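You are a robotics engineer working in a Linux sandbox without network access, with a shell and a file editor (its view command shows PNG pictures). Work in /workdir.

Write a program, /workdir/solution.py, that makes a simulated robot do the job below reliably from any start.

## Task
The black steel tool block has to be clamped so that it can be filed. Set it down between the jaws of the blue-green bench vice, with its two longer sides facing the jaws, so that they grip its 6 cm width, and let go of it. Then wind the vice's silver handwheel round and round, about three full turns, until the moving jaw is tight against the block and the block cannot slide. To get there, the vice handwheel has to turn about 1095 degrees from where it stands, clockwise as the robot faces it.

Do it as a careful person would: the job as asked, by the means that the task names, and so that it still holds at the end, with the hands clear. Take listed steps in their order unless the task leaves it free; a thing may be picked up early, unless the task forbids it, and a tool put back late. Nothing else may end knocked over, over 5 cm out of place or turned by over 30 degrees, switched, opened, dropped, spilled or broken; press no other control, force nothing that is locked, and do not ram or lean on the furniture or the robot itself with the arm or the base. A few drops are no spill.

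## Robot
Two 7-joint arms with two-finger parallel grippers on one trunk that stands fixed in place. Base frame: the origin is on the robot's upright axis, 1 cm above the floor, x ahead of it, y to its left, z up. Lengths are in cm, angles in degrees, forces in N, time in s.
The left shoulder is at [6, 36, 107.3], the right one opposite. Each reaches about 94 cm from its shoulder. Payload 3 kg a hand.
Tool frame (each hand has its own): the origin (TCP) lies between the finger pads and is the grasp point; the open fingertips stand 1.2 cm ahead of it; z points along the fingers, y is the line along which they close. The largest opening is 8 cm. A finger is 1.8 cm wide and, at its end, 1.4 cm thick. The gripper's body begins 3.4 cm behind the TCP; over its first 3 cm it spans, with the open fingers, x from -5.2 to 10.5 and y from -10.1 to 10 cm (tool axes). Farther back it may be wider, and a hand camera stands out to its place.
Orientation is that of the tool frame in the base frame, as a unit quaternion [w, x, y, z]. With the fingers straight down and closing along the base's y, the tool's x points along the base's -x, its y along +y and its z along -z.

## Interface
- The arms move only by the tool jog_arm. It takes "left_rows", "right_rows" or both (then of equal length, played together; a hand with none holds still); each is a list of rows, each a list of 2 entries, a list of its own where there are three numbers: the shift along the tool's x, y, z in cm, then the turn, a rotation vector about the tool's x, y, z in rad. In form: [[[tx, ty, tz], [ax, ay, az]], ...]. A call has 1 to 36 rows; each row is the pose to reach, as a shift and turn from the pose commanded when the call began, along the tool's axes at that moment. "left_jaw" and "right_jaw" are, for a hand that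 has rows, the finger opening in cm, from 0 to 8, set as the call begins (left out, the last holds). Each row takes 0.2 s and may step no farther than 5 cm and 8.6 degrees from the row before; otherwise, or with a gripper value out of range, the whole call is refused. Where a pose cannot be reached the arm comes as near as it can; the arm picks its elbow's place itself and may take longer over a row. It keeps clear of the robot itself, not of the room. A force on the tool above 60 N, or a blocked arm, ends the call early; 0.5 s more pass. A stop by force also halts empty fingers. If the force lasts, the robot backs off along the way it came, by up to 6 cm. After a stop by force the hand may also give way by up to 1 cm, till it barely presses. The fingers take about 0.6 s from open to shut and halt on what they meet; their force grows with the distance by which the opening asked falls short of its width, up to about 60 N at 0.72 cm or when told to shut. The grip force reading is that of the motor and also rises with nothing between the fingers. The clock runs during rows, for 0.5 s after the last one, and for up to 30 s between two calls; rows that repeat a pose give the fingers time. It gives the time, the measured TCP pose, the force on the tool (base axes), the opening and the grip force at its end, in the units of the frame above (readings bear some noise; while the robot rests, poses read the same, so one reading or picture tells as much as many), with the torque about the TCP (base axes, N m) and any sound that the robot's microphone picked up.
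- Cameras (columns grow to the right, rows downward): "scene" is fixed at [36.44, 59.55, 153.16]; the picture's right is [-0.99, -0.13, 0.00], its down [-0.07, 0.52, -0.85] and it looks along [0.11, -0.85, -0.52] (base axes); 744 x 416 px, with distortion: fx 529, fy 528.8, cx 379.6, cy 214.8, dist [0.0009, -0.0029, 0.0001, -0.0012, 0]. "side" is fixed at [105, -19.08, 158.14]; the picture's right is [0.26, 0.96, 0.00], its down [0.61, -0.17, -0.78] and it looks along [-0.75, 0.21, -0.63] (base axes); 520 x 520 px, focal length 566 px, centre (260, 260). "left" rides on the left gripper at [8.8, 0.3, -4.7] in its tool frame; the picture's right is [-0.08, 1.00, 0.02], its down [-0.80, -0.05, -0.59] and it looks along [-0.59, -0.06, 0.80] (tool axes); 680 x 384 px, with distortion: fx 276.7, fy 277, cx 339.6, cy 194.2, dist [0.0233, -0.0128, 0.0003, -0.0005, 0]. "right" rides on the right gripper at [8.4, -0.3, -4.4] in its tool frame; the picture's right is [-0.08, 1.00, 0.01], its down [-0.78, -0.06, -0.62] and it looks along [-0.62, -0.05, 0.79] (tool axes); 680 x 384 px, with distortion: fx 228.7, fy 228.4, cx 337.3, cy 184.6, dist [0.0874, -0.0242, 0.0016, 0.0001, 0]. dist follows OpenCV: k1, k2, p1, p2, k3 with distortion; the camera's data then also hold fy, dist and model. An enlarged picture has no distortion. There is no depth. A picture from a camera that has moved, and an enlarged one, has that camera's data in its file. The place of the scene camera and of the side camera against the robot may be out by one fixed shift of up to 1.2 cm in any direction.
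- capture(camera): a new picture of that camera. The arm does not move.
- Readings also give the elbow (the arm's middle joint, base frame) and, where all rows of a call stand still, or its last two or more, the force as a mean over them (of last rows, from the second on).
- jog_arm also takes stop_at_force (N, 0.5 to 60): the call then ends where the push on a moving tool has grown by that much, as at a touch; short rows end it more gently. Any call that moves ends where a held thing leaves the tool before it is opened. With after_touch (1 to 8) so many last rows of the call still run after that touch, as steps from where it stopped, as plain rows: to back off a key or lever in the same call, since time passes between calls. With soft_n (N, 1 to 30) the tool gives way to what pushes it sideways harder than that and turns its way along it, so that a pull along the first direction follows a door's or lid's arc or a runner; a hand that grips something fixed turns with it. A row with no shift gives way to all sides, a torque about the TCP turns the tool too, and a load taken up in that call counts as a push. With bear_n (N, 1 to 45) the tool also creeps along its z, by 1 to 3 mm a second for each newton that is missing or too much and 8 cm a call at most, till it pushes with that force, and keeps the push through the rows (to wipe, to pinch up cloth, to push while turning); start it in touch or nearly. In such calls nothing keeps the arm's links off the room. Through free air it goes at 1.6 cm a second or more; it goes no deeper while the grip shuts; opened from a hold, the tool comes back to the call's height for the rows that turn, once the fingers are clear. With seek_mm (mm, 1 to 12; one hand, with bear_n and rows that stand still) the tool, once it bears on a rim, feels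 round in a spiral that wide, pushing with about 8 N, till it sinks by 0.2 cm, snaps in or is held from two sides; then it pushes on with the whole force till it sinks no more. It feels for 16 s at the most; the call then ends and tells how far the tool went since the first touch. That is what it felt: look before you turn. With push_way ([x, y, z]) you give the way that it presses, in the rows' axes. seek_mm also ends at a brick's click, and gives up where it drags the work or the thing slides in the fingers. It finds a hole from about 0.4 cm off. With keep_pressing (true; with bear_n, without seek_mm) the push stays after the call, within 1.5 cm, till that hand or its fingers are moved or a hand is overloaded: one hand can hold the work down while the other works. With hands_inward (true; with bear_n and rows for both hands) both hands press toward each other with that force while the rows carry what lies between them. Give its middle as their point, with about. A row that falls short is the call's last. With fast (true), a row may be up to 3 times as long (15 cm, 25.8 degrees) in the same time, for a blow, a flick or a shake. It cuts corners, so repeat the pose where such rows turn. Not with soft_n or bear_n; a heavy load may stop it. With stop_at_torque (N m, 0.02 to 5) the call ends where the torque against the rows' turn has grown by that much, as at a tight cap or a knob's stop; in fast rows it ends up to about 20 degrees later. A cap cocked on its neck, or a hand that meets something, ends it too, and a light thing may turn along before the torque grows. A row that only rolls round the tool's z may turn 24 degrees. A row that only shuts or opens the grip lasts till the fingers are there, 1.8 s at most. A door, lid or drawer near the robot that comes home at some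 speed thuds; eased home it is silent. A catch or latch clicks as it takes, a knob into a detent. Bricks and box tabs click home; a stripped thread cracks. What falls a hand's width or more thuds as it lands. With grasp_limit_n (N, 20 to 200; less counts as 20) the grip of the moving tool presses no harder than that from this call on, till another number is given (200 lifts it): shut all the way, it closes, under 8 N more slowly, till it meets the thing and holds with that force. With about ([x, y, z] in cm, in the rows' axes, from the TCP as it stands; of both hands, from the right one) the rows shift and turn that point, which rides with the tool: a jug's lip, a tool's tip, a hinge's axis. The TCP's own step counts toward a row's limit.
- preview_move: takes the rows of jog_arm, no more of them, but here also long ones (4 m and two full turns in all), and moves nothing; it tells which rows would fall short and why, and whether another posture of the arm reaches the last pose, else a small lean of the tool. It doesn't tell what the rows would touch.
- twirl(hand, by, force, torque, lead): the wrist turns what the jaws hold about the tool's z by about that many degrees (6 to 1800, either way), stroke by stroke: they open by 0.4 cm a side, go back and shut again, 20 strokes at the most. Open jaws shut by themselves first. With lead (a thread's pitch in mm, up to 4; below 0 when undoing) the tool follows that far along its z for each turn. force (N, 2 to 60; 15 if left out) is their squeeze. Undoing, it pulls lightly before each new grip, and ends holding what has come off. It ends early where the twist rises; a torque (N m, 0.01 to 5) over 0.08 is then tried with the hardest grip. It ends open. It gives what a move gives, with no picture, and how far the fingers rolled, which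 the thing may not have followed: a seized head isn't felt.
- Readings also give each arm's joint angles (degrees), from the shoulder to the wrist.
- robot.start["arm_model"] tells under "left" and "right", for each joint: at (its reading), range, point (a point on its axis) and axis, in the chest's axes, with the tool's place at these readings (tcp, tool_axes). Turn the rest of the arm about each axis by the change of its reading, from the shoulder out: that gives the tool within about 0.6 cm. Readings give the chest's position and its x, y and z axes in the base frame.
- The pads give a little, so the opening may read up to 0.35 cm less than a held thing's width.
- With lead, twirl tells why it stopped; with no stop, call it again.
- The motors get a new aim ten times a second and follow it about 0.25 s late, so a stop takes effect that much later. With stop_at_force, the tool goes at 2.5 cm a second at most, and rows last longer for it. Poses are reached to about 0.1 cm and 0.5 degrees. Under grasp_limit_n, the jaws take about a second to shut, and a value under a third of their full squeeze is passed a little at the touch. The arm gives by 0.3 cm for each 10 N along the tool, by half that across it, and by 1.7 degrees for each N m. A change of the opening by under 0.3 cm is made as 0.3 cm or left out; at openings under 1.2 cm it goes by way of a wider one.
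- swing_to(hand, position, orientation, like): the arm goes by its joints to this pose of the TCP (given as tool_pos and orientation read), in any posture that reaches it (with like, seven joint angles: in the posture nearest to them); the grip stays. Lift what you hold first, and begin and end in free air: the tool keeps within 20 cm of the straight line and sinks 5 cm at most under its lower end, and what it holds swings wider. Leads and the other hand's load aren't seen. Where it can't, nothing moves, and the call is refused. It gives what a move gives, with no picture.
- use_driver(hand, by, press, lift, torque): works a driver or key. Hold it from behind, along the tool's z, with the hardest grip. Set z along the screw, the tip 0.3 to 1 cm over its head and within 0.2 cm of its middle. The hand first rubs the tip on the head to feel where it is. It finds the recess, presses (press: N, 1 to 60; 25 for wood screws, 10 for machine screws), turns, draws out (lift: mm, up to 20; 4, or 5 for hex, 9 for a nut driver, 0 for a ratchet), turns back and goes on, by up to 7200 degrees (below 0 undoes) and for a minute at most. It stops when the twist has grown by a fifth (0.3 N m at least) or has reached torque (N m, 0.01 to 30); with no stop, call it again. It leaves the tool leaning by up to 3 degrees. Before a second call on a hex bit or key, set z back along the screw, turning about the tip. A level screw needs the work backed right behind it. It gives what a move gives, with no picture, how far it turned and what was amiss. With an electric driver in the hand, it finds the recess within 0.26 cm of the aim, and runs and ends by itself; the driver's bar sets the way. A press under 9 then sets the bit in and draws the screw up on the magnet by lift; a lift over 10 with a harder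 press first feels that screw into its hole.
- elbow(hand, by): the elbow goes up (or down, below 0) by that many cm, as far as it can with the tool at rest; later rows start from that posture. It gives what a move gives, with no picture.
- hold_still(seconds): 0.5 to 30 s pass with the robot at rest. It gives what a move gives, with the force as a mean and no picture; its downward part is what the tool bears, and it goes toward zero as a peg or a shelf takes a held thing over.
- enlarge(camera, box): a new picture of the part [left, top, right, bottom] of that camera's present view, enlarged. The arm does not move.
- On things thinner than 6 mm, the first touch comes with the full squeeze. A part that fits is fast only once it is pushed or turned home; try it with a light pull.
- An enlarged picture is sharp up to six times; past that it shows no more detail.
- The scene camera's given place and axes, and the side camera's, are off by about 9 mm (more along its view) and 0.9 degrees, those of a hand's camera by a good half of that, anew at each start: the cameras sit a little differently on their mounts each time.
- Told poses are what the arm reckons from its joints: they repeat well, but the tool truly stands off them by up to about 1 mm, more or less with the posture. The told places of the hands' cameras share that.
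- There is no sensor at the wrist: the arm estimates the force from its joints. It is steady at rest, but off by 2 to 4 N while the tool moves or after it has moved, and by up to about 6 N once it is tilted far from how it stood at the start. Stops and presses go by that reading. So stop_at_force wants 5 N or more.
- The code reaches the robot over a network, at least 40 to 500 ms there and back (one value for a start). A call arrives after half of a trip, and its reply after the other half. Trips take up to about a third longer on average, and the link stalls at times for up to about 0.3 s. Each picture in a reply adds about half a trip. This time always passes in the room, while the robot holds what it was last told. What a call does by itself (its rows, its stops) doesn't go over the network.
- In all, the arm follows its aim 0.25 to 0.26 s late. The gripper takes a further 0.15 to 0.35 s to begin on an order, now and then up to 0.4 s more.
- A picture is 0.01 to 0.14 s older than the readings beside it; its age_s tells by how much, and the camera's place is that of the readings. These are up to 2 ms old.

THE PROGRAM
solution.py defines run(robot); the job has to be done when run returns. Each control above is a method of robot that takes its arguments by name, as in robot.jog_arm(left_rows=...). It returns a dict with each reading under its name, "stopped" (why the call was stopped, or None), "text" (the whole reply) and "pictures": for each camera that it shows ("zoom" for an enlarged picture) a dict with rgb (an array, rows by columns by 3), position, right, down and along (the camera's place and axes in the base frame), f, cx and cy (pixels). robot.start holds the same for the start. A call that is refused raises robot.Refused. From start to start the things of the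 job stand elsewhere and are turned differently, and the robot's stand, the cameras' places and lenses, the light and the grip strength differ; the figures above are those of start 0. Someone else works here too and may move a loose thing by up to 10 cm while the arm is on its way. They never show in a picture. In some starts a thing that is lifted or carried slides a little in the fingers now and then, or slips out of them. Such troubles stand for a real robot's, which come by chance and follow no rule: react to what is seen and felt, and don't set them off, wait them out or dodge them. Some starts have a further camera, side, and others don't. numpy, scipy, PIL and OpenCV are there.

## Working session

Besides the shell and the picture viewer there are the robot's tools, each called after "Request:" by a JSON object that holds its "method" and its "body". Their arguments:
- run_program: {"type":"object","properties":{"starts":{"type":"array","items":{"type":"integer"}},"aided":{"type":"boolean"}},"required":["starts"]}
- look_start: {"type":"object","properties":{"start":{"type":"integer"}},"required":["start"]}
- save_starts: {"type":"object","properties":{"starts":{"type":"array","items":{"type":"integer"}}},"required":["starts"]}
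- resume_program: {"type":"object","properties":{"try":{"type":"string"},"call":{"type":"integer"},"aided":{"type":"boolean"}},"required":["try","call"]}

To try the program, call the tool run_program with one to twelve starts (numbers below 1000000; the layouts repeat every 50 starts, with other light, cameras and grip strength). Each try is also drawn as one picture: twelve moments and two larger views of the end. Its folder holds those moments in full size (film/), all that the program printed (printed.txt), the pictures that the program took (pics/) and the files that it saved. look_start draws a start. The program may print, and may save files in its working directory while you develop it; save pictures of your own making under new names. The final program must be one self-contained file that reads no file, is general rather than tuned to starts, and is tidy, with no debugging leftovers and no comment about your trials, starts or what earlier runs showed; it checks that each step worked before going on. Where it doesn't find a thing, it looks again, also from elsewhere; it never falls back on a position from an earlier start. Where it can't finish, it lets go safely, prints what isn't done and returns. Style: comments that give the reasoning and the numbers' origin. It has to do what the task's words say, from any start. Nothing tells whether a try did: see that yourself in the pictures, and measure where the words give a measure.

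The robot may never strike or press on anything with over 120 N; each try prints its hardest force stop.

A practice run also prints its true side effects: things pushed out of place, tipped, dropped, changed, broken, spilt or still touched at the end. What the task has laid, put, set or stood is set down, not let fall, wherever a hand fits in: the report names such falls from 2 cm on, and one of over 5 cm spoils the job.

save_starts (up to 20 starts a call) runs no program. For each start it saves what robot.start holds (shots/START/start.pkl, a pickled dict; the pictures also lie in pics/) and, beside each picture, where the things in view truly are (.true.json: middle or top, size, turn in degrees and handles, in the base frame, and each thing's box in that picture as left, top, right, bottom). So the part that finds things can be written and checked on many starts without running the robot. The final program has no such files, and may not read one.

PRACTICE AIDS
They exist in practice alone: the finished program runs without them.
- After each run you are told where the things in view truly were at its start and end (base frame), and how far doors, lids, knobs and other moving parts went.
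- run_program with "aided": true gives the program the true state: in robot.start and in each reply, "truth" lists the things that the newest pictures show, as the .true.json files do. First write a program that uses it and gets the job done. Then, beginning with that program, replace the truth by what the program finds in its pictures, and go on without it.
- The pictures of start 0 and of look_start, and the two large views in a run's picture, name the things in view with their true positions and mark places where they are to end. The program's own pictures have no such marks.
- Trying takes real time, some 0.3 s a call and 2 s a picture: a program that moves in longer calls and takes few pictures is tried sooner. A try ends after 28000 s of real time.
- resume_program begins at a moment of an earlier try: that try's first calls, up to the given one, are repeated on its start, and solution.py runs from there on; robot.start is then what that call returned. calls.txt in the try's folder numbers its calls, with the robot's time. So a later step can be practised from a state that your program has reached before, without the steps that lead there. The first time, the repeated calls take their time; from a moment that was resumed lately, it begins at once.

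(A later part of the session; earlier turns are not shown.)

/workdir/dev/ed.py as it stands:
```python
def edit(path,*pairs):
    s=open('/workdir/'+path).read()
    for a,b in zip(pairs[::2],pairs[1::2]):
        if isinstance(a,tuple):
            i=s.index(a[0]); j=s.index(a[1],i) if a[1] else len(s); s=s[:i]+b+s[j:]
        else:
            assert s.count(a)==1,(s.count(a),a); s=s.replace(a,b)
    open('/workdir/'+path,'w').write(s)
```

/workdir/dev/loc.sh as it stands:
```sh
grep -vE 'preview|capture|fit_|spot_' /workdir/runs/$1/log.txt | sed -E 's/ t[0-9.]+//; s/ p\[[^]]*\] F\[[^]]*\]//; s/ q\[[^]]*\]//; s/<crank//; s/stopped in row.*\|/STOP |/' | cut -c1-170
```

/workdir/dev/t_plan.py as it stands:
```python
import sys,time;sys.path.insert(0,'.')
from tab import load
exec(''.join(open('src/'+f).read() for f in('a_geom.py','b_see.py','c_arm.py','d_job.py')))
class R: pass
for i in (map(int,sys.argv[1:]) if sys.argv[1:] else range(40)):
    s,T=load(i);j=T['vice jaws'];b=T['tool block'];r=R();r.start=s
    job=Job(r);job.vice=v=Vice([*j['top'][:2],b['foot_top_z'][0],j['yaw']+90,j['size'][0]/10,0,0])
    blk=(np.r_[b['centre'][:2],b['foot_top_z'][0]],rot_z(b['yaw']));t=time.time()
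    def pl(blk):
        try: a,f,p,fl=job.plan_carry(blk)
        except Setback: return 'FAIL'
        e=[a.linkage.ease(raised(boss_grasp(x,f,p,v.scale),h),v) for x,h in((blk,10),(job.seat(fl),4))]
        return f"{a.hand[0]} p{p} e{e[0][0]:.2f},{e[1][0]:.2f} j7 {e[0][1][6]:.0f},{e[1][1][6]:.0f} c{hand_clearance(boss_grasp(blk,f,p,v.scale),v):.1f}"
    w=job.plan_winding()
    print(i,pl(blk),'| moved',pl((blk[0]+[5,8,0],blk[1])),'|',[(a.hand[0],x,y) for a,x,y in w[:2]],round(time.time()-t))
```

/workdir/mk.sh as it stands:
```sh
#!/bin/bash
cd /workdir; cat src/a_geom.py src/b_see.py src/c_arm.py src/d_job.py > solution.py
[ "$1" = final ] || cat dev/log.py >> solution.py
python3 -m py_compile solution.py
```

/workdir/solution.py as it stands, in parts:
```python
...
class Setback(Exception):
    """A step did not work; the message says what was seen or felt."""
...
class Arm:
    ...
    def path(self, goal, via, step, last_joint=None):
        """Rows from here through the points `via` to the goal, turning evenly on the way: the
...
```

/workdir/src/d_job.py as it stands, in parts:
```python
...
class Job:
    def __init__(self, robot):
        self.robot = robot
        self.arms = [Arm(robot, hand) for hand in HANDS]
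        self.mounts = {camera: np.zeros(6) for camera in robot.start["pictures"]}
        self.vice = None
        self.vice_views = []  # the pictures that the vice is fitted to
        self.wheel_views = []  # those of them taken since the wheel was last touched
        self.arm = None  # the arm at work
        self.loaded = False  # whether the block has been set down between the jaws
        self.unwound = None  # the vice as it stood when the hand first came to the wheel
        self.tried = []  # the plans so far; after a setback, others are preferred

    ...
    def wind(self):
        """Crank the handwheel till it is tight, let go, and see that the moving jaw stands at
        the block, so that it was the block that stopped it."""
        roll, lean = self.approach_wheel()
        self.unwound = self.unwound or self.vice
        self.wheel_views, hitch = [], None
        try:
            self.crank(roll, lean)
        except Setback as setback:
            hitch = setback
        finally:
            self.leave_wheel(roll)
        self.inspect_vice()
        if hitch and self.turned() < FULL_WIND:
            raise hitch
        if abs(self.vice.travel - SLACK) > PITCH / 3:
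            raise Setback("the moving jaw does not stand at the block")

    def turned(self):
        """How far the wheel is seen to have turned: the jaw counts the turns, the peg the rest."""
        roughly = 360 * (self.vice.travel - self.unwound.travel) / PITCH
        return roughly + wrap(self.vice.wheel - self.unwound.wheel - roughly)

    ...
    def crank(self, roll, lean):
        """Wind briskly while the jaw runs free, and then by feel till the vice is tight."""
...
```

```bash
cd /workdir && OMP_NUM_THREADS=1 python3 dev/t_plan.py 2>&1 | cut -c1-120
```

```text
0 r p0 e1.00,1.00 j7 5,45 c1.3 | moved l p0 e1.00,0.92 j7 5,-31 c1.3 | [('l', 0, 45), ('l', 30, 45)] 2
1 r p0 e1.00,1.00 j7 1,41 c1.3 | moved r p0 e1.00,1.00 j7 5,41 c1.4 | [('l', 0, 45), ('l', 30, 45)] 2
2 l p0 e1.00,0.99 j7 -39,-71 c1.3 | moved l p0 e1.00,1.00 j7 1,-27 c1.3 | [('r', 0, 45), ('r', -30, 45)] 2
3 l p-12 e1.00,1.00 j7 5,-35 c1.4 | moved l p-12 e1.00,1.00 j7 -3,-35 c1.4 | [('l', 0, 45), ('l', 30, 45)] 2
4 r p15 e1.00,1.00 j7 -71,-43 c1.4 | moved r p0 e1.00,1.00 j7 13,41 c1.3 | [('l', 0, 45), ('l', 30, 45)] 2
5 l p0 e1.00,1.00 j7 25,61 c1.3 | moved l p-12 e1.00,0.82 j7 69,97 c1.5 | [('l', 0, 45), ('l', 30, 45)] 2
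6 r p0 e1.00,1.00 j7 1,41 c1.3 | moved r p0 e1.00,1.00 j7 1,41 c1.3 | [('l', 0, 45), ('l', 30, 45)] 2
7 r p0 e0.99,1.00 j7 61,-63 c1.3 | moved r p0 e1.00,1.00 j7 9,69 c1.3 | [('l', -60, 45), ('l', -90, 45)] 2
8 l p0 e1.00,1.00 j7 -51,-119 c1.3 | moved l p0 e1.00,1.00 j7 29,-27 c1.3 | [('l', 0, 45), ('l', 30, 45)] 2
9 r p0 e0.98,1.00 j7 93,1 c1.2 | moved r p0 e1.00,1.00 j7 21,89 c1.3 | [('l', 0, 45), ('l', 30, 45)] 2
10 r p0 e1.00,1.00 j7 -15,41 c0.9 | moved r p0 e1.00,1.00 j7 -11,41 c1.3 | [('l', 0, 45), ('l', 30, 45)] 2
11 r p0 e1.00,1.00 j7 41,-47 c1.3 | moved r p0 e0.90,1.00 j7 -3,85 c1.3 | [('l', 0, 45), ('l', 30, 45)] 2
12 r p-12 e1.00,1.00 j7 17,93 c1.4 | moved l p-12 e1.00,1.00 j7 41,-35 c1.4 | [('l', 0, 45), ('l', 30, 45)] 2
13 l p0 e0.91,1.00 j7 93,61 c1.3 | moved l p0 e1.00,1.00 j7 33,-27 c1.3 | [('l', 0, 45), ('l', 30, 45)] 2
14 l p-12 e1.00,1.00 j7 17,-31 c1.5 | moved l p-12 e1.00,1.00 j7 57,21 c1.5 | [('l', 0, 45), ('l', 30, 45)] 2
15 l p0 e1.00,1.00 j7 -39,-31 c1.3 | moved l p0 e1.00,1.00 j7 -3,13 c1.3 | [('l', 0, 45), ('l', 30, 45)] 2
16 r p-12 e0.89,1.00 j7 -11,-7 c1.4 | moved l p15 e1.00,0.82 j7 -163,-163 c1.5 | [('l', 0, 45), ('l', 30, 45)] 2
17 l p0 e1.00,1.00 j7 -43,-75 c1.0 | moved r p0 e1.00,1.00 j7 -15,-3 c1.3 | [('l', 0, 45), ('l', 30, 45)] 2
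18 r p0 e0.66,1.00 j7 101,41 c0.9 | moved r p-12 e1.00,1.00 j7 -3,93 c1.5 | [('l', 0, 45), ('l', 30, 45)] 2
19 r p30 e1.00,0.98 j7 -35,21 c0.9 | moved r p0 e1.00,1.00 j7 13,85 c1.3 | [('l', 0, 45), ('l', 30, 45)] 2
20 l p0 e1.00,1.00 j7 -63,-71 c1.3 | moved l p0 e1.00,1.00 j7 21,17 c1.3 | [('l', 0, 45), ('l', 30, 45)] 2
21 l p0 e1.00,1.00 j7 -43,-119 c1.3 | moved l p0 e0.93,1.00 j7 93,61 c1.3 | [('l', 0, 45), ('l', 30, 45)] 2
22 r p0 e1.00,1.00 j7 29,89 c1.3 | moved l p-12 e0.94,1.00 j7 93,61 c1.4 | [('l', 0, 45), ('l', 30, 45)] 2
23 r p0 e1.00,1.00 j7 -7,-91 c1.3 | moved r p0 e1.00,1.00 j7 -3,-91 c1.3 | [('l', 0, 45), ('l', 30, 45)] 2
24 l p0 e1.00,1.00 j7 -31,-27 c1.3 | moved r p0 e0.96,1.00 j7 9,-3 c1.3 | [('l', 0, 45), ('l', 30, 45)] 2
25 r p0 e1.00,1.00 j7 17,-7 c1.3 | moved r p-12 e1.00,1.00 j7 21,-7 c1.4 | [('l', 0, 45), ('l', 30, 45)] 2
26 r p0 e0.93,1.00 j7 93,85 c1.3 | moved l p0 e1.00,1.00 j7 25,57 c1.3 | [('l', 0, 45), ('l', 30, 45)] 2
27 r p0 e1.00,1.00 j7 -3,-91 c1.3 | moved r p-12 e1.00,1.00 j7 1,93 c1.5 | [('l', 0, 45), ('l', 30, 45)] 2
28 l p-12 e1.00,1.00 j7 -27,13 c1.4 | moved l p-12 e1.00,1.00 j7 -35,13 c1.4 | [('l', 0, 45), ('l', 30, 45)] 2
29 l p0 e1.00,1.00 j7 -43,-115 c1.3 | moved r p0 e1.00,1.00 j7 -15,41 c1.3 | [('l', 0, 45), ('l', 30, 45)] 2
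30 r p0 e0.98,1.00 j7 93,-3 c1.3 | moved r p0 e1.00,1.00 j7 29,85 c1.3 | [('l', 0, 45), ('l', 30, 45)] 2
31 l p-12 e0.97,1.00 j7 93,13 c1.4 | moved l p-12 e0.99,1.00 j7 93,13 c1.4 | [('l', 0, 45), ('l', 30, 45)] 2
32 r p0 e1.00,1.00 j7 -7,-51 c1.3 | moved r p0 e1.00,1.00 j7 -3,-51 c1.3 | [('l', 0, 45), ('l', 30, 45)] 2
33 r p0 e1.00,1.00 j7 25,85 c1.3 | moved l p-12 e0.93,1.00 j7 85,65 c1.4 | [('l', 0, 45), ('l', 30, 45)] 2
34 r p0 e1.00,1.00 j7 -15,-91 c1.3 | moved l p15 e1.00,1.00 j7 21,93 c1.5 | [('l', 0, 45), ('l', 30, 45)] 2
35 r p-12 e1.00,1.00 j7 21,-59 c1.4 | moved l p30 e1.00,0.65 j7 -87,-191 c1.4 | [('l', 0, 45), ('l', 30, 45)] 2
36 r p-12 e0.92,1.00 j7 93,53 c1.0 | moved l p0 e1.00,1.00 j7 29,93 c1.3 | [('l', 0, 45), ('l', 30, 45)] 2
37 r p-12 e0.99,1.00 j7 93,-3 c1.1 | moved l p0 e1.00,0.88 j7 45,-27 c1.3 | [('l', 0, 45), ('l', 30, 45)] 2
38 r p0 e1.00,1.00 j7 93,-3 c1.3 | moved r p-12 e0.94,1.00 j7 5,93 c1.5 | [('l', 0, 45), ('l', 30, 45)] 2
39 l p0 e1.00,1.00 j7 13,13 c1.2 | moved l p0 e0.99,1.00 j7 37,61 c1.2 | [('l', 0, 45), ('l', 30, 45)] 2
```

Request:
{"method": "run_program", "body": {"starts": [168,257,202,119,135,116,104,109]}}

```text
start 168: the program ran to its end; ended at 258 s after 156 calls; force stops 0; side effects: none; picture: runs/038_start168/film.png
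truly, at the start (base frame, cm): tool block middle [73.7, -8.6, 83.9], turned -174.0 degrees; vice jaws top [70.7, -20.6, 86.4], turned -94.0 degrees; vice handwheel middle [56.1, -19.5, 88.4], turned to -0.0 degrees (shut 0.0, open 360.0); vice jaw middle [65.2, -20.2, 88.1], slid to -0.0 (shut -1.4, open 2.4); oilstone middle [66.0, 1.3, 82.1], turned -122.0 degrees
truly, at the end (base frame, cm): tool block middle [71.6, -20.7, 89.3], turned -94.0 degrees; vice jaws top [70.7, -20.6, 86.4], turned -94.0 degrees; vice handwheel middle [56.1, -19.7, 88.4], turned to 1101.5 degrees (shut 0.0, open 360.0); vice jaw middle [66.9, -20.4, 88.1], slid to 1.77 (shut -1.4, open 2.4); oilstone middle [66.0, 1.3, 82.1], turned -122.0 degrees; wire brush middle [82.5, 9.4, 83.0], turned -81.0 degrees; rusty hub middle [95.0, -11.4, 83.6], turned -170.0 degrees; rusty hub middle [94.5, -1.8, 83.6], turned 66.0 degrees
truly, parts that move: vice handwheel turns from 0 (shut) to 360 (open) degrees: -0 at the start, -1.9 to 1101.9 on the way, 1101.5 at the end; vice jaw slides from -14 (shut) to 24 (open) mm: -0 at the start, -0 to 17.7 on the way, 17.7 at the end; finishing bench right drawer slides from 0 (shut) to 359 (open) mm: 0 at the start, 0 to 0 on the way, 0 at the end; blast cabinet door turns from 0 (shut) to 110 (open) degrees: 0 at the start, 0 to 0 on the way, 0 at the end; wire wheel brush turns from 0 (shut) to 360 (open) degrees: 0 at the start, 0 to 0 on the way, 0 at the end
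The block is clamped; the handwheel has turned 1102 degrees.

start 257: the program ran to its end; ended at 454 s after 539 calls; force stops 0; side effects: none; picture: runs/038_start257/film.png
truly, at the start (base frame, cm): tool block middle [43.2, -42.6, 93.8], turned -30.0 degrees; vice jaws top [35.0, -66.3, 96.6], turned -139.0 degrees; vice handwheel middle [24.3, -54.0, 98.8], turned to -0.0 degrees (shut 0.0, open 360.0); vice jaw middle [30.9, -61.6, 98.4], slid to -0.0 (shut -1.6, open 2.7)
truly, at the end (base frame, cm): tool block middle [35.6, -67.0, 99.8], turned 41.0 degrees; vice jaws top [35.0, -66.3, 96.6], turned -139.0 degrees; vice handwheel middle [24.2, -54.1, 98.8], turned to 1097.6 degrees (shut 0.0, open 360.0); vice jaw middle [32.2, -63.1, 98.4], slid to 1.96 (shut -1.6, open 2.7); wire brush middle [59.8, -55.4, 92.8], turned -173.0 degrees; oilstone middle [59.5, -40.2, 91.8], turned -147.0 degrees
truly, parts that move: vice handwheel turns from 0 (shut) to 360 (open) degrees: -0 at the start, -0 to 1097.7 on the way, 1097.6 at the end; vice jaw slides from -16 (shut) to 27 (open) mm: -0 at the start, -0 to 19.6 on the way, 19.6 at the end; finishing bench right drawer slides from 0 (shut) to 399 (open) mm: 0 at the start, 0 to 0 on the way, 0 at the end
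Looking again, since no hand can follow the handwheel's peg.
Looking again, since the hand could not push the peg on.
The block is clamped; the handwheel has turned 1097 degrees.

start 202: the program ran to its end; ended at 261 s after 158 calls; force stops 0; side effects: none; picture: runs/038_start202/film.png
truly, at the start (base frame, cm): tool block middle [50.5, 55.8, 93.0], turned 6.0 degrees; vice jaws top [61.6, 42.3, 95.8], turned -44.0 degrees; vice handwheel middle [50.3, 30.6, 98.0], turned to 0.0 degrees (shut 0.0, open 360.0); vice jaw middle [57.3, 37.8, 97.6], slid to 0.0 (shut -1.6, open 2.7)
truly, at the end (base frame, cm): tool block middle [62.2, 43.0, 99.0], turned -44.0 degrees; vice jaws top [61.6, 42.3, 95.8], turned -44.0 degrees; vice handwheel middle [50.4, 30.5, 98.0], turned to 1097.5 degrees (shut 0.0, open 360.0); vice jaw middle [58.6, 39.2, 97.6], slid to 1.95 (shut -1.6, open 2.7); oilstone middle [32.0, 58.8, 91.0], turned -67.0 degrees
truly, parts that move: vice handwheel turns from 0 (shut) to 360 (open) degrees: 0 at the start, 0 to 1097.5 on the way, 1097.5 at the end; vice jaw slides from -16 (shut) to 27 (open) mm: 0 at the start, 0 to 19.5 on the way, 19.5 at the end; finishing bench right drawer slides from 0 (shut) to 397 (open) mm: 0 at the start, 0 to 0 on the way, 0 at the end; wire wheel brush turns from 0 (shut) to 360 (open) degrees: 0 at the start, 0 to 0 on the way, 0 at the end
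The block is clamped; the handwheel has turned 1102 degrees.

start 119: the program ran to its end; ended at 267 s after 156 calls; force stops 0; side effects: none; picture: runs/038_start119/film.png
truly, at the start (base frame, cm): tool block middle [67.6, -9.1, 82.8], turned 174.0 degrees; vice jaws top [69.3, -18.7, 85.3], turned -96.0 degrees; vice handwheel middle [55.0, -17.2, 87.2], turned to -0.0 degrees (shut 0.0, open 360.0); blast cabinet door middle [55.3, -63.3, 101.3], turned to 0.0 degrees (shut 0.0, open 110.0); wire wheel brush middle [91.5, 26.6, 95.1], turned to 0.0 degrees (shut 0.0, open 360.0); vice jaw middle [63.9, -18.1, 86.9], slid to -0.0 (shut -1.4, open 2.4); oilstone middle [70.1, 9.7, 81.0], turned -118.0 degrees; burred hub middle [68.4, 32.3, 82.5], turned 117.0 degrees
truly, at the end (base frame, cm): tool block middle [70.2, -18.8, 88.1], turned 84.0 degrees; vice jaws top [69.3, -18.7, 85.3], turned -96.0 degrees; vice handwheel middle [55.0, -17.3, 87.2], turned to 1103.2 degrees (shut 0.0, open 360.0); vice jaw middle [65.6, -18.3, 86.9], slid to 1.74 (shut -1.4, open 2.4); oilstone middle [70.1, 9.7, 81.0], turned -118.0 degrees; wire brush middle [83.8, 6.4, 81.8], turned -105.0 degrees
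truly, parts that move: vice handwheel turns from 0 (shut) to 360 (open) degrees: -0 at the start, -2.7 to 1103.8 on the way, 1103.2 at the end; blast cabinet door turns from 0 (shut) to 110 (open) degrees: 0 at the start, 0 to 0 on the way, 0 at the end; wire wheel brush turns from 0 (shut) to 360 (open) degrees: 0 at the start, 0 to 0 on the way, 0 at the end; vice jaw slides from -14 (shut) to 24 (open) mm: -0 at the start, -0 to 17.4 on the way, 17.4 at the end; finishing bench right drawer slides from 0 (shut) to 353 (open) mm: 0 at the start, 0 to 0 on the way, 0 at the end
The block is clamped; the handwheel has turned 1103 degrees.

start 135: the program ran to its end; ended at 299 s after 169 calls; force stops 0; side effects: none; picture: runs/038_start135/film.png
truly, at the start (base frame, cm): tool block middle [69.8, 8.1, 90.6], turned 39.0 degrees; vice jaws top [69.6, -18.3, 93.2], turned -94.0 degrees; vice handwheel middle [54.0, -17.3, 95.4], turned to -0.0 degrees (shut 0.0, open 360.0); vice jaw middle [63.6, -17.9, 95.0], slid to -0.0 (shut -1.5, open 2.6)
truly, at the end (base frame, cm): tool block middle [70.5, -18.5, 96.3], turned 86.0 degrees; vice jaws top [69.6, -18.3, 93.2], turned -94.0 degrees; vice handwheel middle [54.0, -17.4, 95.4], turned to 1100.3 degrees (shut 0.0, open 360.0); vice jaw middle [65.5, -18.0, 95.0], slid to 1.88 (shut -1.5, open 2.6); blast cabinet door middle [56.2, -67.1, 110.6], turned to 0.0 degrees (shut 0.0, open 110.0); oilstone middle [60.8, 10.7, 88.6], turned -105.0 degrees; wire brush middle [85.7, 9.0, 89.6], turned -99.0 degrees; rusty hub middle [95.3, -7.1, 90.2], turned 177.0 degrees
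truly, parts that move: vice handwheel turns from 0 (shut) to 360 (open) degrees: -0 at the start, -0.5 to 1100.4 on the way, 1100.3 at the end; vice jaw slides from -15 (shut) to 26 (open) mm: -0 at the start, -0 to 18.8 on the way, 18.8 at the end; wire wheel brush turns from 0 (shut) to 360 (open) degrees: 0 at the start, 0 to 0 on the way, 0 at the end; wire wheel motor switch turns from 0 (shut) to 90 (open) degrees: 0 at the start, 0 to 0 on the way, 0 at the end; blast cabinet door turns from 0 (shut) to 110 (open) degrees: 0 at the start, 0 to 0 on the way, 0 at the end
Looking again, since the block is not where it was.
The block is clamped; the handwheel has turned 1100 degrees.

start 116: the program ran to its end; ended at 290 s after 157 calls; force stops 0; side effects: none; picture: runs/038_start116/film.png
truly, at the start (base frame, cm): tool block middle [75.2, 7.3, 89.3], turned -69.0 degrees; vice jaws top [73.2, -12.6, 92.0], turned -89.0 degrees; vice handwheel middle [57.7, -12.9, 94.1], turned to -0.0 degrees (shut 0.0, open 360.0); oilstone middle [62.5, 13.2, 87.4], turned -79.0 degrees; vice jaw middle [67.3, -12.8, 93.7], slid to -0.0 (shut -1.5, open 2.6); blast cabinet door middle [64.1, -62.3, 109.3], turned to 0.0 degrees (shut 0.0, open 110.0)
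truly, at the end (base frame, cm): tool block middle [74.2, -12.7, 95.0], turned -89.0 degrees; vice jaws top [73.2, -12.6, 92.0], turned -89.0 degrees; vice handwheel middle [57.7, -13.1, 94.1], turned to 1100.3 degrees (shut 0.0, open 360.0); vice jaw middle [69.2, -12.7, 93.7], slid to 1.88 (shut -1.5, open 2.6); oilstone middle [62.5, 13.2, 87.4], turned -79.0 degrees; blast cabinet door middle [64.1, -62.3, 109.3], turned to 0.0 degrees (shut 0.0, open 110.0); wire brush middle [86.0, 15.1, 88.3], turned -92.0 degrees
truly, parts that move: vice handwheel turns from 0 (shut) to 360 (open) degrees: -0 at the start, -0 to 1101.6 on the way, 1100.3 at the end; vice jaw slides from -15 (shut) to 26 (open) mm: -0 at the start, -0 to 18.8 on the way, 18.8 at the end; blast cabinet door turns from 0 (shut) to 110 (open) degrees: 0 at the start, 0 to 0 on the way, 0 at the end; wire wheel brush turns from 0 (shut) to 360 (open) degrees: 0 at the start, 0 to 0 on the way, 0 at the end
The block is clamped; the handwheel has turned 1100 degrees.

start 104: the program ran to its end; ended at 349 s after 215 calls; force stops 0; side effects: none; picture: runs/038_start104/film.png
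truly, at the start (base frame, cm): tool block middle [60.5, -7.8, 92.0], turned 131.0 degrees; vice jaws top [68.8, -22.6, 94.7], turned -97.0 degrees; vice handwheel middle [53.1, -20.8, 96.8], turned to -0.0 degrees (shut 0.0, open 360.0); blast cabinet door middle [52.8, -71.1, 112.2], turned to 0.0 degrees (shut 0.0, open 110.0); oilstone middle [69.4, 1.9, 90.0], turned -131.0 degrees
truly, at the end (base frame, cm): tool block middle [69.7, -22.8, 97.8], turned 83.0 degrees; vice jaws top [68.8, -22.6, 94.7], turned -97.0 degrees; vice handwheel middle [53.1, -20.9, 96.8], turned to 1100.5 degrees (shut 0.0, open 360.0); vice jaw middle [64.7, -22.1, 96.4], slid to 1.9 (shut -1.6, open 2.6); blast cabinet door middle [52.8, -71.1, 112.2], turned to 0.0 degrees (shut 0.0, open 110.0); oilstone middle [69.4, 1.9, 90.0], turned -131.0 degrees; wire brush middle [86.2, 2.8, 91.0], turned -106.0 degrees
truly, parts that move: vice handwheel turns from 0 (shut) to 360 (open) degrees: -0 at the start, -0.1 to 1100.9 on the way, 1100.5 at the end; blast cabinet door turns from 0 (shut) to 110 (open) degrees: 0 at the start, 0 to 0 on the way, 0 at the end; vice jaw slides from -16 (shut) to 26 (open) mm: -0 at the start, -0 to 19 on the way, 19 at the end; finishing bench right drawer slides from 0 (shut) to 386 (open) mm: 0 at the start, 0 to 0 on the way, 0 at the end; wire wheel brush turns from 0 (shut) to 360 (open) degrees: 0 at the start, 0 to 0 on the way, 0 at the end
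Looking again, since the block is not where it was.
Looking again, since the block is not between the fingers.
Looking again, since the block is not between the fingers.
Looking again, since the right arm did not get through (stopped in row 8 (right hand): the held thing left the tool; the commanded pose is now the measured one).
The block is clamped; the handwheel has turned 1102 degrees.

start 109: the program ran to its end; ended at 263 s after 153 calls; force stops 0; side effects: none; picture: runs/038_start109/film.png
truly, at the start (base frame, cm): tool block middle [55.6, 6.1, 94.5], turned 1.0 degrees; vice jaws top [65.3, -5.8, 97.3], turned -85.0 degrees; vice handwheel middle [49.1, -7.2, 99.5], turned to -0.0 degrees (shut 0.0, open 360.0); vice jaw middle [59.1, -6.3, 99.1], slid to -0.0 (shut -1.6, open 2.7); blast cabinet door middle [59.3, -58.0, 115.3], turned to 0.0 degrees (shut 0.0, open 110.0)
truly, at the end (base frame, cm): tool block middle [66.2, -5.7, 100.5], turned 95.0 degrees; vice jaws top [65.3, -5.8, 97.3], turned -85.0 degrees; vice handwheel middle [49.1, -7.3, 99.5], turned to 1100.2 degrees (shut 0.0, open 360.0); vice jaw middle [61.0, -6.1, 99.1], slid to 1.96 (shut -1.6, open 2.7); blast cabinet door middle [59.3, -58.0, 115.3], turned to 0.0 degrees (shut 0.0, open 110.0); wire brush middle [69.7, 23.6, 93.4], turned -73.0 degrees
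truly, parts that move: vice handwheel turns from 0 (shut) to 360 (open) degrees: -0 at the start, -0 to 1100.7 on the way, 1100.2 at the end; vice jaw slides from -16 (shut) to 27 (open) mm: -0 at the start, -0 to 19.6 on the way, 19.6 at the end; blast cabinet door turns from 0 (shut) to 110 (open) degrees: 0 at the start, 0 to 0 on the way, 0 at the end
The block is clamped; the handwheel has turned 1100 degrees.
```

```bash
cd /workdir && cp solution.py dev/final_038.py && ./mk.sh
```

```text
(no output)
```

Request:
{"method": "run_program", "body": {"starts": [202,257], "aided": true}}

```text
start 202: the program ran to its end; ended at 256 s after 159 calls; force stops 0; side effects: none; picture: runs/039_start202/film.png
truly, at the start (base frame, cm): tool block middle [50.5, 55.8, 93.0], turned 6.0 degrees; vice jaws top [61.6, 42.3, 95.8], turned -44.0 degrees; vice handwheel middle [50.3, 30.6, 98.0], turned to 0.0 degrees (shut 0.0, open 360.0); vice jaw middle [57.3, 37.8, 97.6], slid to 0.0 (shut -1.6, open 2.7)
truly, at the end (base frame, cm): tool block middle [62.2, 43.0, 99.0], turned -44.0 degrees; vice jaws top [61.6, 42.3, 95.8], turned -44.0 degrees; vice handwheel middle [50.4, 30.5, 98.0], turned to 1097.6 degrees (shut 0.0, open 360.0); vice jaw middle [58.6, 39.2, 97.6], slid to 1.95 (shut -1.6, open 2.7); oilstone middle [32.0, 58.8, 91.0], turned -67.0 degrees
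truly, parts that move: vice handwheel turns from 0 (shut) to 360 (open) degrees: 0 at the start, -0.6 to 1097.6 on the way, 1097.6 at the end; vice jaw slides from -16 (shut) to 27 (open) mm: 0 at the start, 0 to 19.5 on the way, 19.5 at the end; finishing bench right drawer slides from 0 (shut) to 397 (open) mm: 0 at the start, 0 to 0 on the way, 0 at the end; wire wheel brush turns from 0 (shut) to 360 (open) degrees: 0 at the start, 0 to 0 on the way, 0 at the end
The block is clamped; the handwheel has turned 1097 degrees.

start 257: the program ran to its end; ended at 266 s after 289 calls; force stops 0; side effects: none; picture: runs/039_start257/film.png
truly, at the start (base frame, cm): tool block middle [43.2, -42.6, 93.8], turned -30.0 degrees; vice jaws top [35.0, -66.3, 96.6], turned -139.0 degrees; vice handwheel middle [24.3, -54.0, 98.8], turned to -0.0 degrees (shut 0.0, open 360.0); vice jaw middle [30.9, -61.6, 98.4], slid to -0.0 (shut -1.6, open 2.7)
truly, at the end (base frame, cm): tool block middle [35.6, -67.0, 99.8], turned 41.0 degrees; vice jaws top [35.0, -66.3, 96.6], turned -139.0 degrees; vice handwheel middle [24.2, -54.1, 98.8], turned to 1096.9 degrees (shut 0.0, open 360.0); vice jaw middle [32.2, -63.1, 98.4], slid to 1.96 (shut -1.6, open 2.7); wire brush middle [59.8, -55.4, 92.8], turned -173.0 degrees; oilstone middle [59.5, -40.2, 91.8], turned -147.0 degrees
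truly, parts that move: vice handwheel turns from 0 (shut) to 360 (open) degrees: -0 at the start, -0 to 1096.9 on the way, 1096.9 at the end; vice jaw slides from -16 (shut) to 27 (open) mm: -0 at the start, -0 to 19.6 on the way, 19.6 at the end; finishing bench right drawer slides from 0 (shut) to 399 (open) mm: 0 at the start, 0 to 0 on the way, 0 at the end
The block is clamped; the handwheel has turned 1097 degrees.
```

```bash
cd /workdir && ./mk.sh final; grep -E "read_wheel|approach_wheel \[|plan_wind|Looking" runs/039_start202/log.txt; bash dev/loc.sh 039_start202 | tail -42 | cut -c1-150; echo; grep -E "read_wheel|approach_wheel \[|plan_wind|Looking" runs/039_start257/log.txt
```

```text
    read_wheel_and_jaw [60.813, 41.488, 91.096, 46.46, 1.055, 0.65, -0.031]
    plan_winding [['right', 0, 45], ['right', -30, 45], ['right', 0, 60], ['right', 30, 45]]
    read_wheel_and_jaw [61.553, 42.291, 89.787, 46.354, 1.072, -0.3, -0.026]
    approach_wheel [0, 45]
    read_wheel_and_jaw [61.556, 42.287, 89.807, 46.348, 1.072, 17.098, 1.778]
    sweep [1049.7, np.True_]
#116 grip_peg r n1 w3.3/0.1 |loc[-18.39, 1.85, 3.83] d[-0.0, -0.01, -0.01] a0.0 Fv[2.0, -2.0, 0.0]
#117 move<grip_peg r n1 w3.3/0.1 |loc[-18.38, 1.64, 2.79] d[0.02, -0.04, 0.09] a0.3 Fv[3.0, -1.0, -0.0]
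#118 grip<grip_peg r n1 w2.11/26.5 |loc[-18.39, 1.82, 2.8] d[0.01, 0.16, 0.11] a0.3 Fv[2.0, 1.0, 2.0]
#119 move<press_on r n1 w2.11/27.4 |loc[-18.39, 1.82, 2.8] d[0.01, 0.37, -0.1] a0.4 Fv[4.0, 5.0, -1.0]
#120 move<press_on r n1 w2.11/27.0 |loc[-18.39, 1.81, 2.81] d[-0.07, 0.55, -0.33] a0.4 Fv[1.0, 8.0, -5.0]
#121 move<press_on r n1 w2.11/27.2 |loc[-18.39, 1.75, 2.88] d[-0.09, 0.68, -0.49] a0.6 Fv[3.0, 8.0, -9.0]
#122 move<press_on r n1 w2.14/27.4 |loc[-18.38, 1.43, 3.13] d[-0.14, 0.57, -0.41] a0.5 Fv[-0.0, 7.0, -7.0]
#123 move<press_on r n1 w2.14/27.2 |loc[-18.39, 1.16, 3.27] d[-0.15, 0.52, -0.45] a0.5 Fv[-2.0, 6.0, -7.0]
#124 move<press_on r n1 w2.11/27.0 |loc[-18.37, 0.76, 3.48] d[-0.09, 0.34, -0.37] a0.3 Fv[1.0, 4.0, -6.0]
#125 move<press_on r n1 w2.07/27.1 |loc[-18.39, 0.69, 3.55] d[-0.11, 0.56, -0.41] a0.4 Fv[1.0, 6.0, -7.0]
#126 move<press_on r n1 w2.11/27.3 |loc[-18.38, 0.65, 3.57] d[-0.12, 0.8, -0.48] a0.6 Fv[-2.0, 10.0, -8.0]
#127 move<press_on r n1 w2.11/26.6 |loc[-18.38, 0.27, 3.69] d[-0.09, 0.69, -0.44] a0.7 Fv[1.0, 10.0, -9.0]
#128 move<press_on r n1 w2.14/27.3 |loc[-18.38, -0.07, 3.8] d[-0.1, 0.63, -0.38] a0.5 Fv[1.0, 7.0, -5.0]
#129 move<press_on r n1 w2.14/27.1 |loc[-18.37, -0.09, 3.81] d[-0.1, 0.91, -0.4] a0.5 Fv[1.0, 12.0, -6.0]
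#130 move<press_on r n1 w2.14/27.1 |loc[-18.37, -0.18, 3.81] d[-0.12, 1.12, -0.43] a0.5 Fv[-2.0, 14.0, -7.0]
#131 move<press_on r n1 w2.14/27.0 |loc[-18.37, -0.32, 3.87] d[-0.09, 1.27, -0.38] a0.5 Fv[2.0, 18.0, -8.0]
#132 move<press_on r n1 w2.11/27.0 |loc[-18.37, -0.42, 3.88] d[-0.12, 1.47, -0.36] a0.5 Fv[-1.0, 21.0, -6.0]
#133 move<press_on r n1 w2.11/26.6 |loc[-18.37, -0.49, 3.9] d[-0.11, 1.7, -0.35] a0.5 Fv[-0.0, 25.0, -6.0]
#134 move<press_on r n1 w2.11/27.1 |loc[-18.36, -0.57, 3.9] d[-0.09, 1.93, -0.34] a0.5 Fv[1.0, 28.0, -7.0]
#135 move<press_on r n1 w2.11/27.0 |loc[-18.37, -0.65, 3.9] d[-0.11, 2.14, -0.33] a0.6 Fv[3.0, 31.0, -7.0]
#136 move<press_on r n1 w2.11/26.5 |loc[-18.36, -0.69, 3.9] d[-0.15, 2.41, -0.3] a0.8 Fv[4.0, 34.0, -5.0]
#137 move<press_on r n1 w2.11/27.0 |loc[-18.35, -0.75, 3.91] d[-0.21, 2.65, -0.26] a0.9 Fv[1.0, 38.0, -6.0]
#138 move<press_on r n1 w2.14/26.7 |loc[-18.36, -0.83, 3.92] d[-0.23, 2.86, -0.22] a1.2 Fv[2.0, 42.0, -6.0]
#139 move<press_on r n1 w2.14/26.7 |loc[-18.36, -0.85, 3.92] d[-0.26, 3.0, -0.17] a1.2 Fv[2.0, 43.0, -4.0]
#140 move<press_on r n1 w2.14/27.4 |loc[-18.36, -0.88, 3.92] d[-0.3, 3.11, -0.11] a1.3 Fv[-1.0, 43.0, -3.0]
#141 move<press_on r n1 w2.14/26.6 |loc[-18.36, -0.89, 3.92] d[-0.29, 3.22, -0.07] a1.6 Fv[-1.0, 44.0, -3.0]
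#142 move<press_on r n1 w2.18/26.8 |loc[-18.36, -0.9, 3.92] d[-0.28, 3.3, -0.02] a1.7 Fv[-0.0, 46.0, -3.0]
#143 move<press_on r n1 w2.18/26.7 |loc[-18.36, -0.94, 3.92] d[-0.27, 3.36, 0.03] a1.7 Fv[-0.0, 47.0, -2.0]
    press_on [1096.7, np.False_]
#144 grip<nip_up r n1 w2.18/26.3 |loc[-18.36, -0.94, 3.92] d[-0.27, 3.36, 0.03] a1.7 Fv[-0.0, 47.0, -2.0]
#145 nip_up r n8 w2.14/26.9 |loc[-18.36, -1.16, 3.79] d[-0.27, 3.13, -0.11] a1.2 Fv[1.0, 46.0, -4.0]
#146 move<leave_wheel r n1 w2.11/26.7 |loc[-18.37, -1.16, 3.79] d[-0.3, 1.59, 0.03] a0.5 Fv[-2.0, 22.0, -1.0]
#147 move<leave_wheel r n1 w2.11/27.5 |loc[-18.38, -1.15, 3.79] d[-0.25, 0.86, 0.06] a0.3 Fv[-5.0, 12.0, -1.0]
#148 move<leave_wheel r n1 w2.11/26.5 |loc[-18.38, -1.15, 3.79] d[-0.09, 0.45, 0.08] a0.3 Fv[0.0, 6.0, 1.0]
#149 grip<leave_wheel r n1 w4.49/0.1 |loc[-18.38, -1.15, 3.79] d[-0.09, 0.45, 0.08] a0.3 Fv[2.0, -1.0, -1.0]
#150 move<leave_wheel r n6 w4.49/0.1 |loc[-18.25, -1.57, 8.95] d[0.13, -0.44, -0.05] a0.1 Fv[2.0, -3.0, -1.0]
#152 travel<look_at r n10 w7.99/0.1 |loc[-15.57, -4.38, 16.14] d[0.02, -0.01, -0.02] a0.2 Fv[0.0, -1.0, 0.0]
#155 travel<look_at r n13 w7.99/0.2 |loc[-17.97, 7.42, 13.78] d[-0.07, -0.01, -0.02] a0.3 Fv[1.0, -2.0, -0.0]
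#158 travel<look_at r n10 w7.99/0.1 |loc[-18.22, -1.83, 15.46] d[-0.01, -0.01, -0.03] a0.4 Fv[2.0, -1.0, -0.0]
    read_wheel_and_jaw [61.556, 42.287, 89.807, 46.348, 1.072, 17.098, 1.778]
The block is clamped; the handwheel has turned 1097 degrees.

    read_wheel_and_jaw [35.118, -66.603, 90.247, -49.26, 1.075, 0.465, -0.034]
    plan_winding [['left', -60, 45], ['left', -90, 45], ['left', -120, 45], ['left', -30, 60]]
    read_wheel_and_jaw [34.981, -66.303, 90.629, -49.048, 1.075, 0.15, -0.034]
    approach_wheel [-120, 60]
    read_wheel_and_jaw [34.977, -66.309, 90.62, -49.093, 1.074, 16.762, 1.789]
```

```bash
cd /workdir && python3 - <<'E'
import sys; sys.path.insert(0,'dev')
from ed import edit
edit('src/d_job.py',
'''        self.tried = []  # the plans''',
'''        self.times_tight = 0  # how often the wheel has been felt to come tight
        self.tried = []  # the plans''',
'''            self.crank(roll, lean)
''',
'''            self.crank(roll, lean)
            self.times_tight += 1
''',
'''        if hitch and self.turned() < FULL_WIND:
            raise hitch
''',
'''        # Short of the task's figure, it only counts as tight if a second grip finds it so, too.
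        if self.turned() < FULL_WIND and (hitch or self.times_tight < 2):
            raise hitch or Setback("the handwheel came tight early")
''')
E
./mk.sh; cat >> solution.py <<'E'

FULL_WIND = 1115
E
```

```text
(no output)
```

Request:
{"method": "run_program", "body": {"starts": [202,111], "aided": true}}

```text
start 202: the program ran to its end; ended at 403 s after 252 calls; force stops 1, the hardest at 60 N; side effects: none; picture: runs/040_start202/film.png
truly, at the start (base frame, cm): tool block middle [50.5, 55.8, 93.0], turned 6.0 degrees; vice jaws top [61.6, 42.3, 95.8], turned -44.0 degrees; vice handwheel middle [50.3, 30.6, 98.0], turned to 0.0 degrees (shut 0.0, open 360.0); vice jaw middle [57.3, 37.8, 97.6], slid to 0.0 (shut -1.6, open 2.7)
truly, at the end (base frame, cm): tool block middle [62.3, 43.0, 99.0], turned -44.0 degrees; vice jaws top [61.6, 42.3, 95.8], turned -44.0 degrees; vice handwheel middle [50.4, 30.5, 98.0], turned to 1098.4 degrees (shut 0.0, open 360.0); vice jaw middle [58.6, 39.2, 97.6], slid to 1.95 (shut -1.6, open 2.7); oilstone middle [32.0, 58.8, 91.0], turned -67.0 degrees
truly, parts that move: vice handwheel turns from 0 (shut) to 360 (open) degrees: 0 at the start, -0.2 to 1098.9 on the way, 1098.4 at the end; vice jaw slides from -16 (shut) to 27 (open) mm: 0 at the start, 0 to 19.6 on the way, 19.5 at the end; finishing bench right drawer slides from 0 (shut) to 397 (open) mm: 0 at the start, 0 to 0 on the way, 0 at the end; wire wheel brush turns from 0 (shut) to 360 (open) degrees: 0 at the start, 0 to 0 on the way, 0 at the end
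Looking again, since the handwheel came tight early.
Looking again, since the peg is not between the fingers.
The block is clamped; the handwheel has turned 1098 degrees.

start 111: the program ran to its end; ended at 440 s after 247 calls; force stops 0; side effects: none; picture: runs/040_start111/film.png
truly, at the start (base frame, cm): tool block middle [57.7, 6.2, 94.7], turned -160.0 degrees; vice jaws top [69.6, -11.5, 97.5], turned -88.0 degrees; vice handwheel middle [53.4, -12.0, 99.7], turned to -0.0 degrees (shut 0.0, open 360.0); vice jaw middle [63.4, -11.7, 99.3], slid to -0.0 (shut -1.6, open 2.7); oilstone middle [58.5, 31.9, 92.7], turned -69.0 degrees
truly, at the end (base frame, cm): tool block middle [70.6, -11.5, 100.7], turned -88.0 degrees; vice jaws top [69.6, -11.5, 97.5], turned -88.0 degrees; vice handwheel middle [53.4, -12.1, 99.7], turned to 1100.7 degrees (shut 0.0, open 360.0); vice jaw middle [65.4, -11.6, 99.3], slid to 1.96 (shut -1.6, open 2.7); wire brush middle [78.1, 18.9, 93.7], turned -92.0 degrees
truly, parts that move: vice handwheel turns from 0 (shut) to 360 (open) degrees: -0 at the start, -0 to 1100.8 on the way, 1100.7 at the end; vice jaw slides from -16 (shut) to 27 (open) mm: -0 at the start, -0 to 19.6 on the way, 19.6 at the end; finishing bench right drawer slides from 0 (shut) to 397 (open) mm: 0 at the start, 0 to 0 on the way, 0 at the end
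Looking again, since the block is not between the fingers.
Looking again, since the block is not between the fingers.
Looking again, since the right arm did not get through (stopped in row 8 (right hand): the held thing left the tool; the commanded pose is now the measured one).
Looking again, since the handwheel came tight early.
The block is clamped; the handwheel has turned 1101 degrees.
```

```bash
cd /workdir && ./mk.sh final; for s in 202 111; do grep -E "read_wheel|approach_wheel \[|  press_on|Looking" runs/040_start$s/log.txt; done
```

```text
    read_wheel_and_jaw [60.813, 41.488, 91.096, 46.46, 1.055, 0.65, -0.031]
    read_wheel_and_jaw [61.558, 42.29, 89.799, 46.354, 1.072, -0.324, -0.031]
    approach_wheel [0, 45]
    press_on [1096.68, np.False_]
    read_wheel_and_jaw [61.556, 42.289, 89.796, 46.333, 1.072, 19.167, 1.785]
Looking again, since the handwheel came tight early.
    read_wheel_and_jaw [61.545, 42.282, 89.802, 46.344, 1.071, 16.981, 1.783]
    approach_wheel [-30, 45]
    read_wheel_and_jaw [61.546, 42.283, 89.818, 46.361, 1.071, 18.219, 1.782]
Looking again, since the peg is not between the fingers.
    read_wheel_and_jaw [61.544, 42.285, 89.808, 46.339, 1.071, 18.248, 1.788]
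    approach_wheel [0, 60]
    press_on [20.25, np.False_]
    read_wheel_and_jaw [61.544, 42.285, 89.808, 46.333, 1.071, 17.863, 1.808]
    read_wheel_and_jaw [69.67, -11.731, 91.935, 1.701, 1.073, -0.146, -0.04]
Looking again, since the block is not between the fingers.
Looking again, since the block is not between the fingers.
Looking again, since the right arm did not get through (stopped in row 8 (right hand): the held thing left the tool; the commanded pose is now the measured one).
    read_wheel_and_jaw [69.588, -11.426, 91.466, 1.914, 1.072, 0.078, -0.047]
    approach_wheel [0, 45]
    press_on [1096.08, np.False_]
    read_wheel_and_jaw [69.59, -11.445, 91.451, 1.915, 1.073, 19.063, 1.795]
Looking again, since the handwheel came tight early.
    read_wheel_and_jaw [69.605, -11.465, 91.496, 1.923, 1.074, 18.948, 1.803]
    approach_wheel [30, 45]
    press_on [17.95, np.False_]
    read_wheel_and_jaw [69.604, -11.477, 91.516, 1.914, 1.074, 20.728, 1.795]
```

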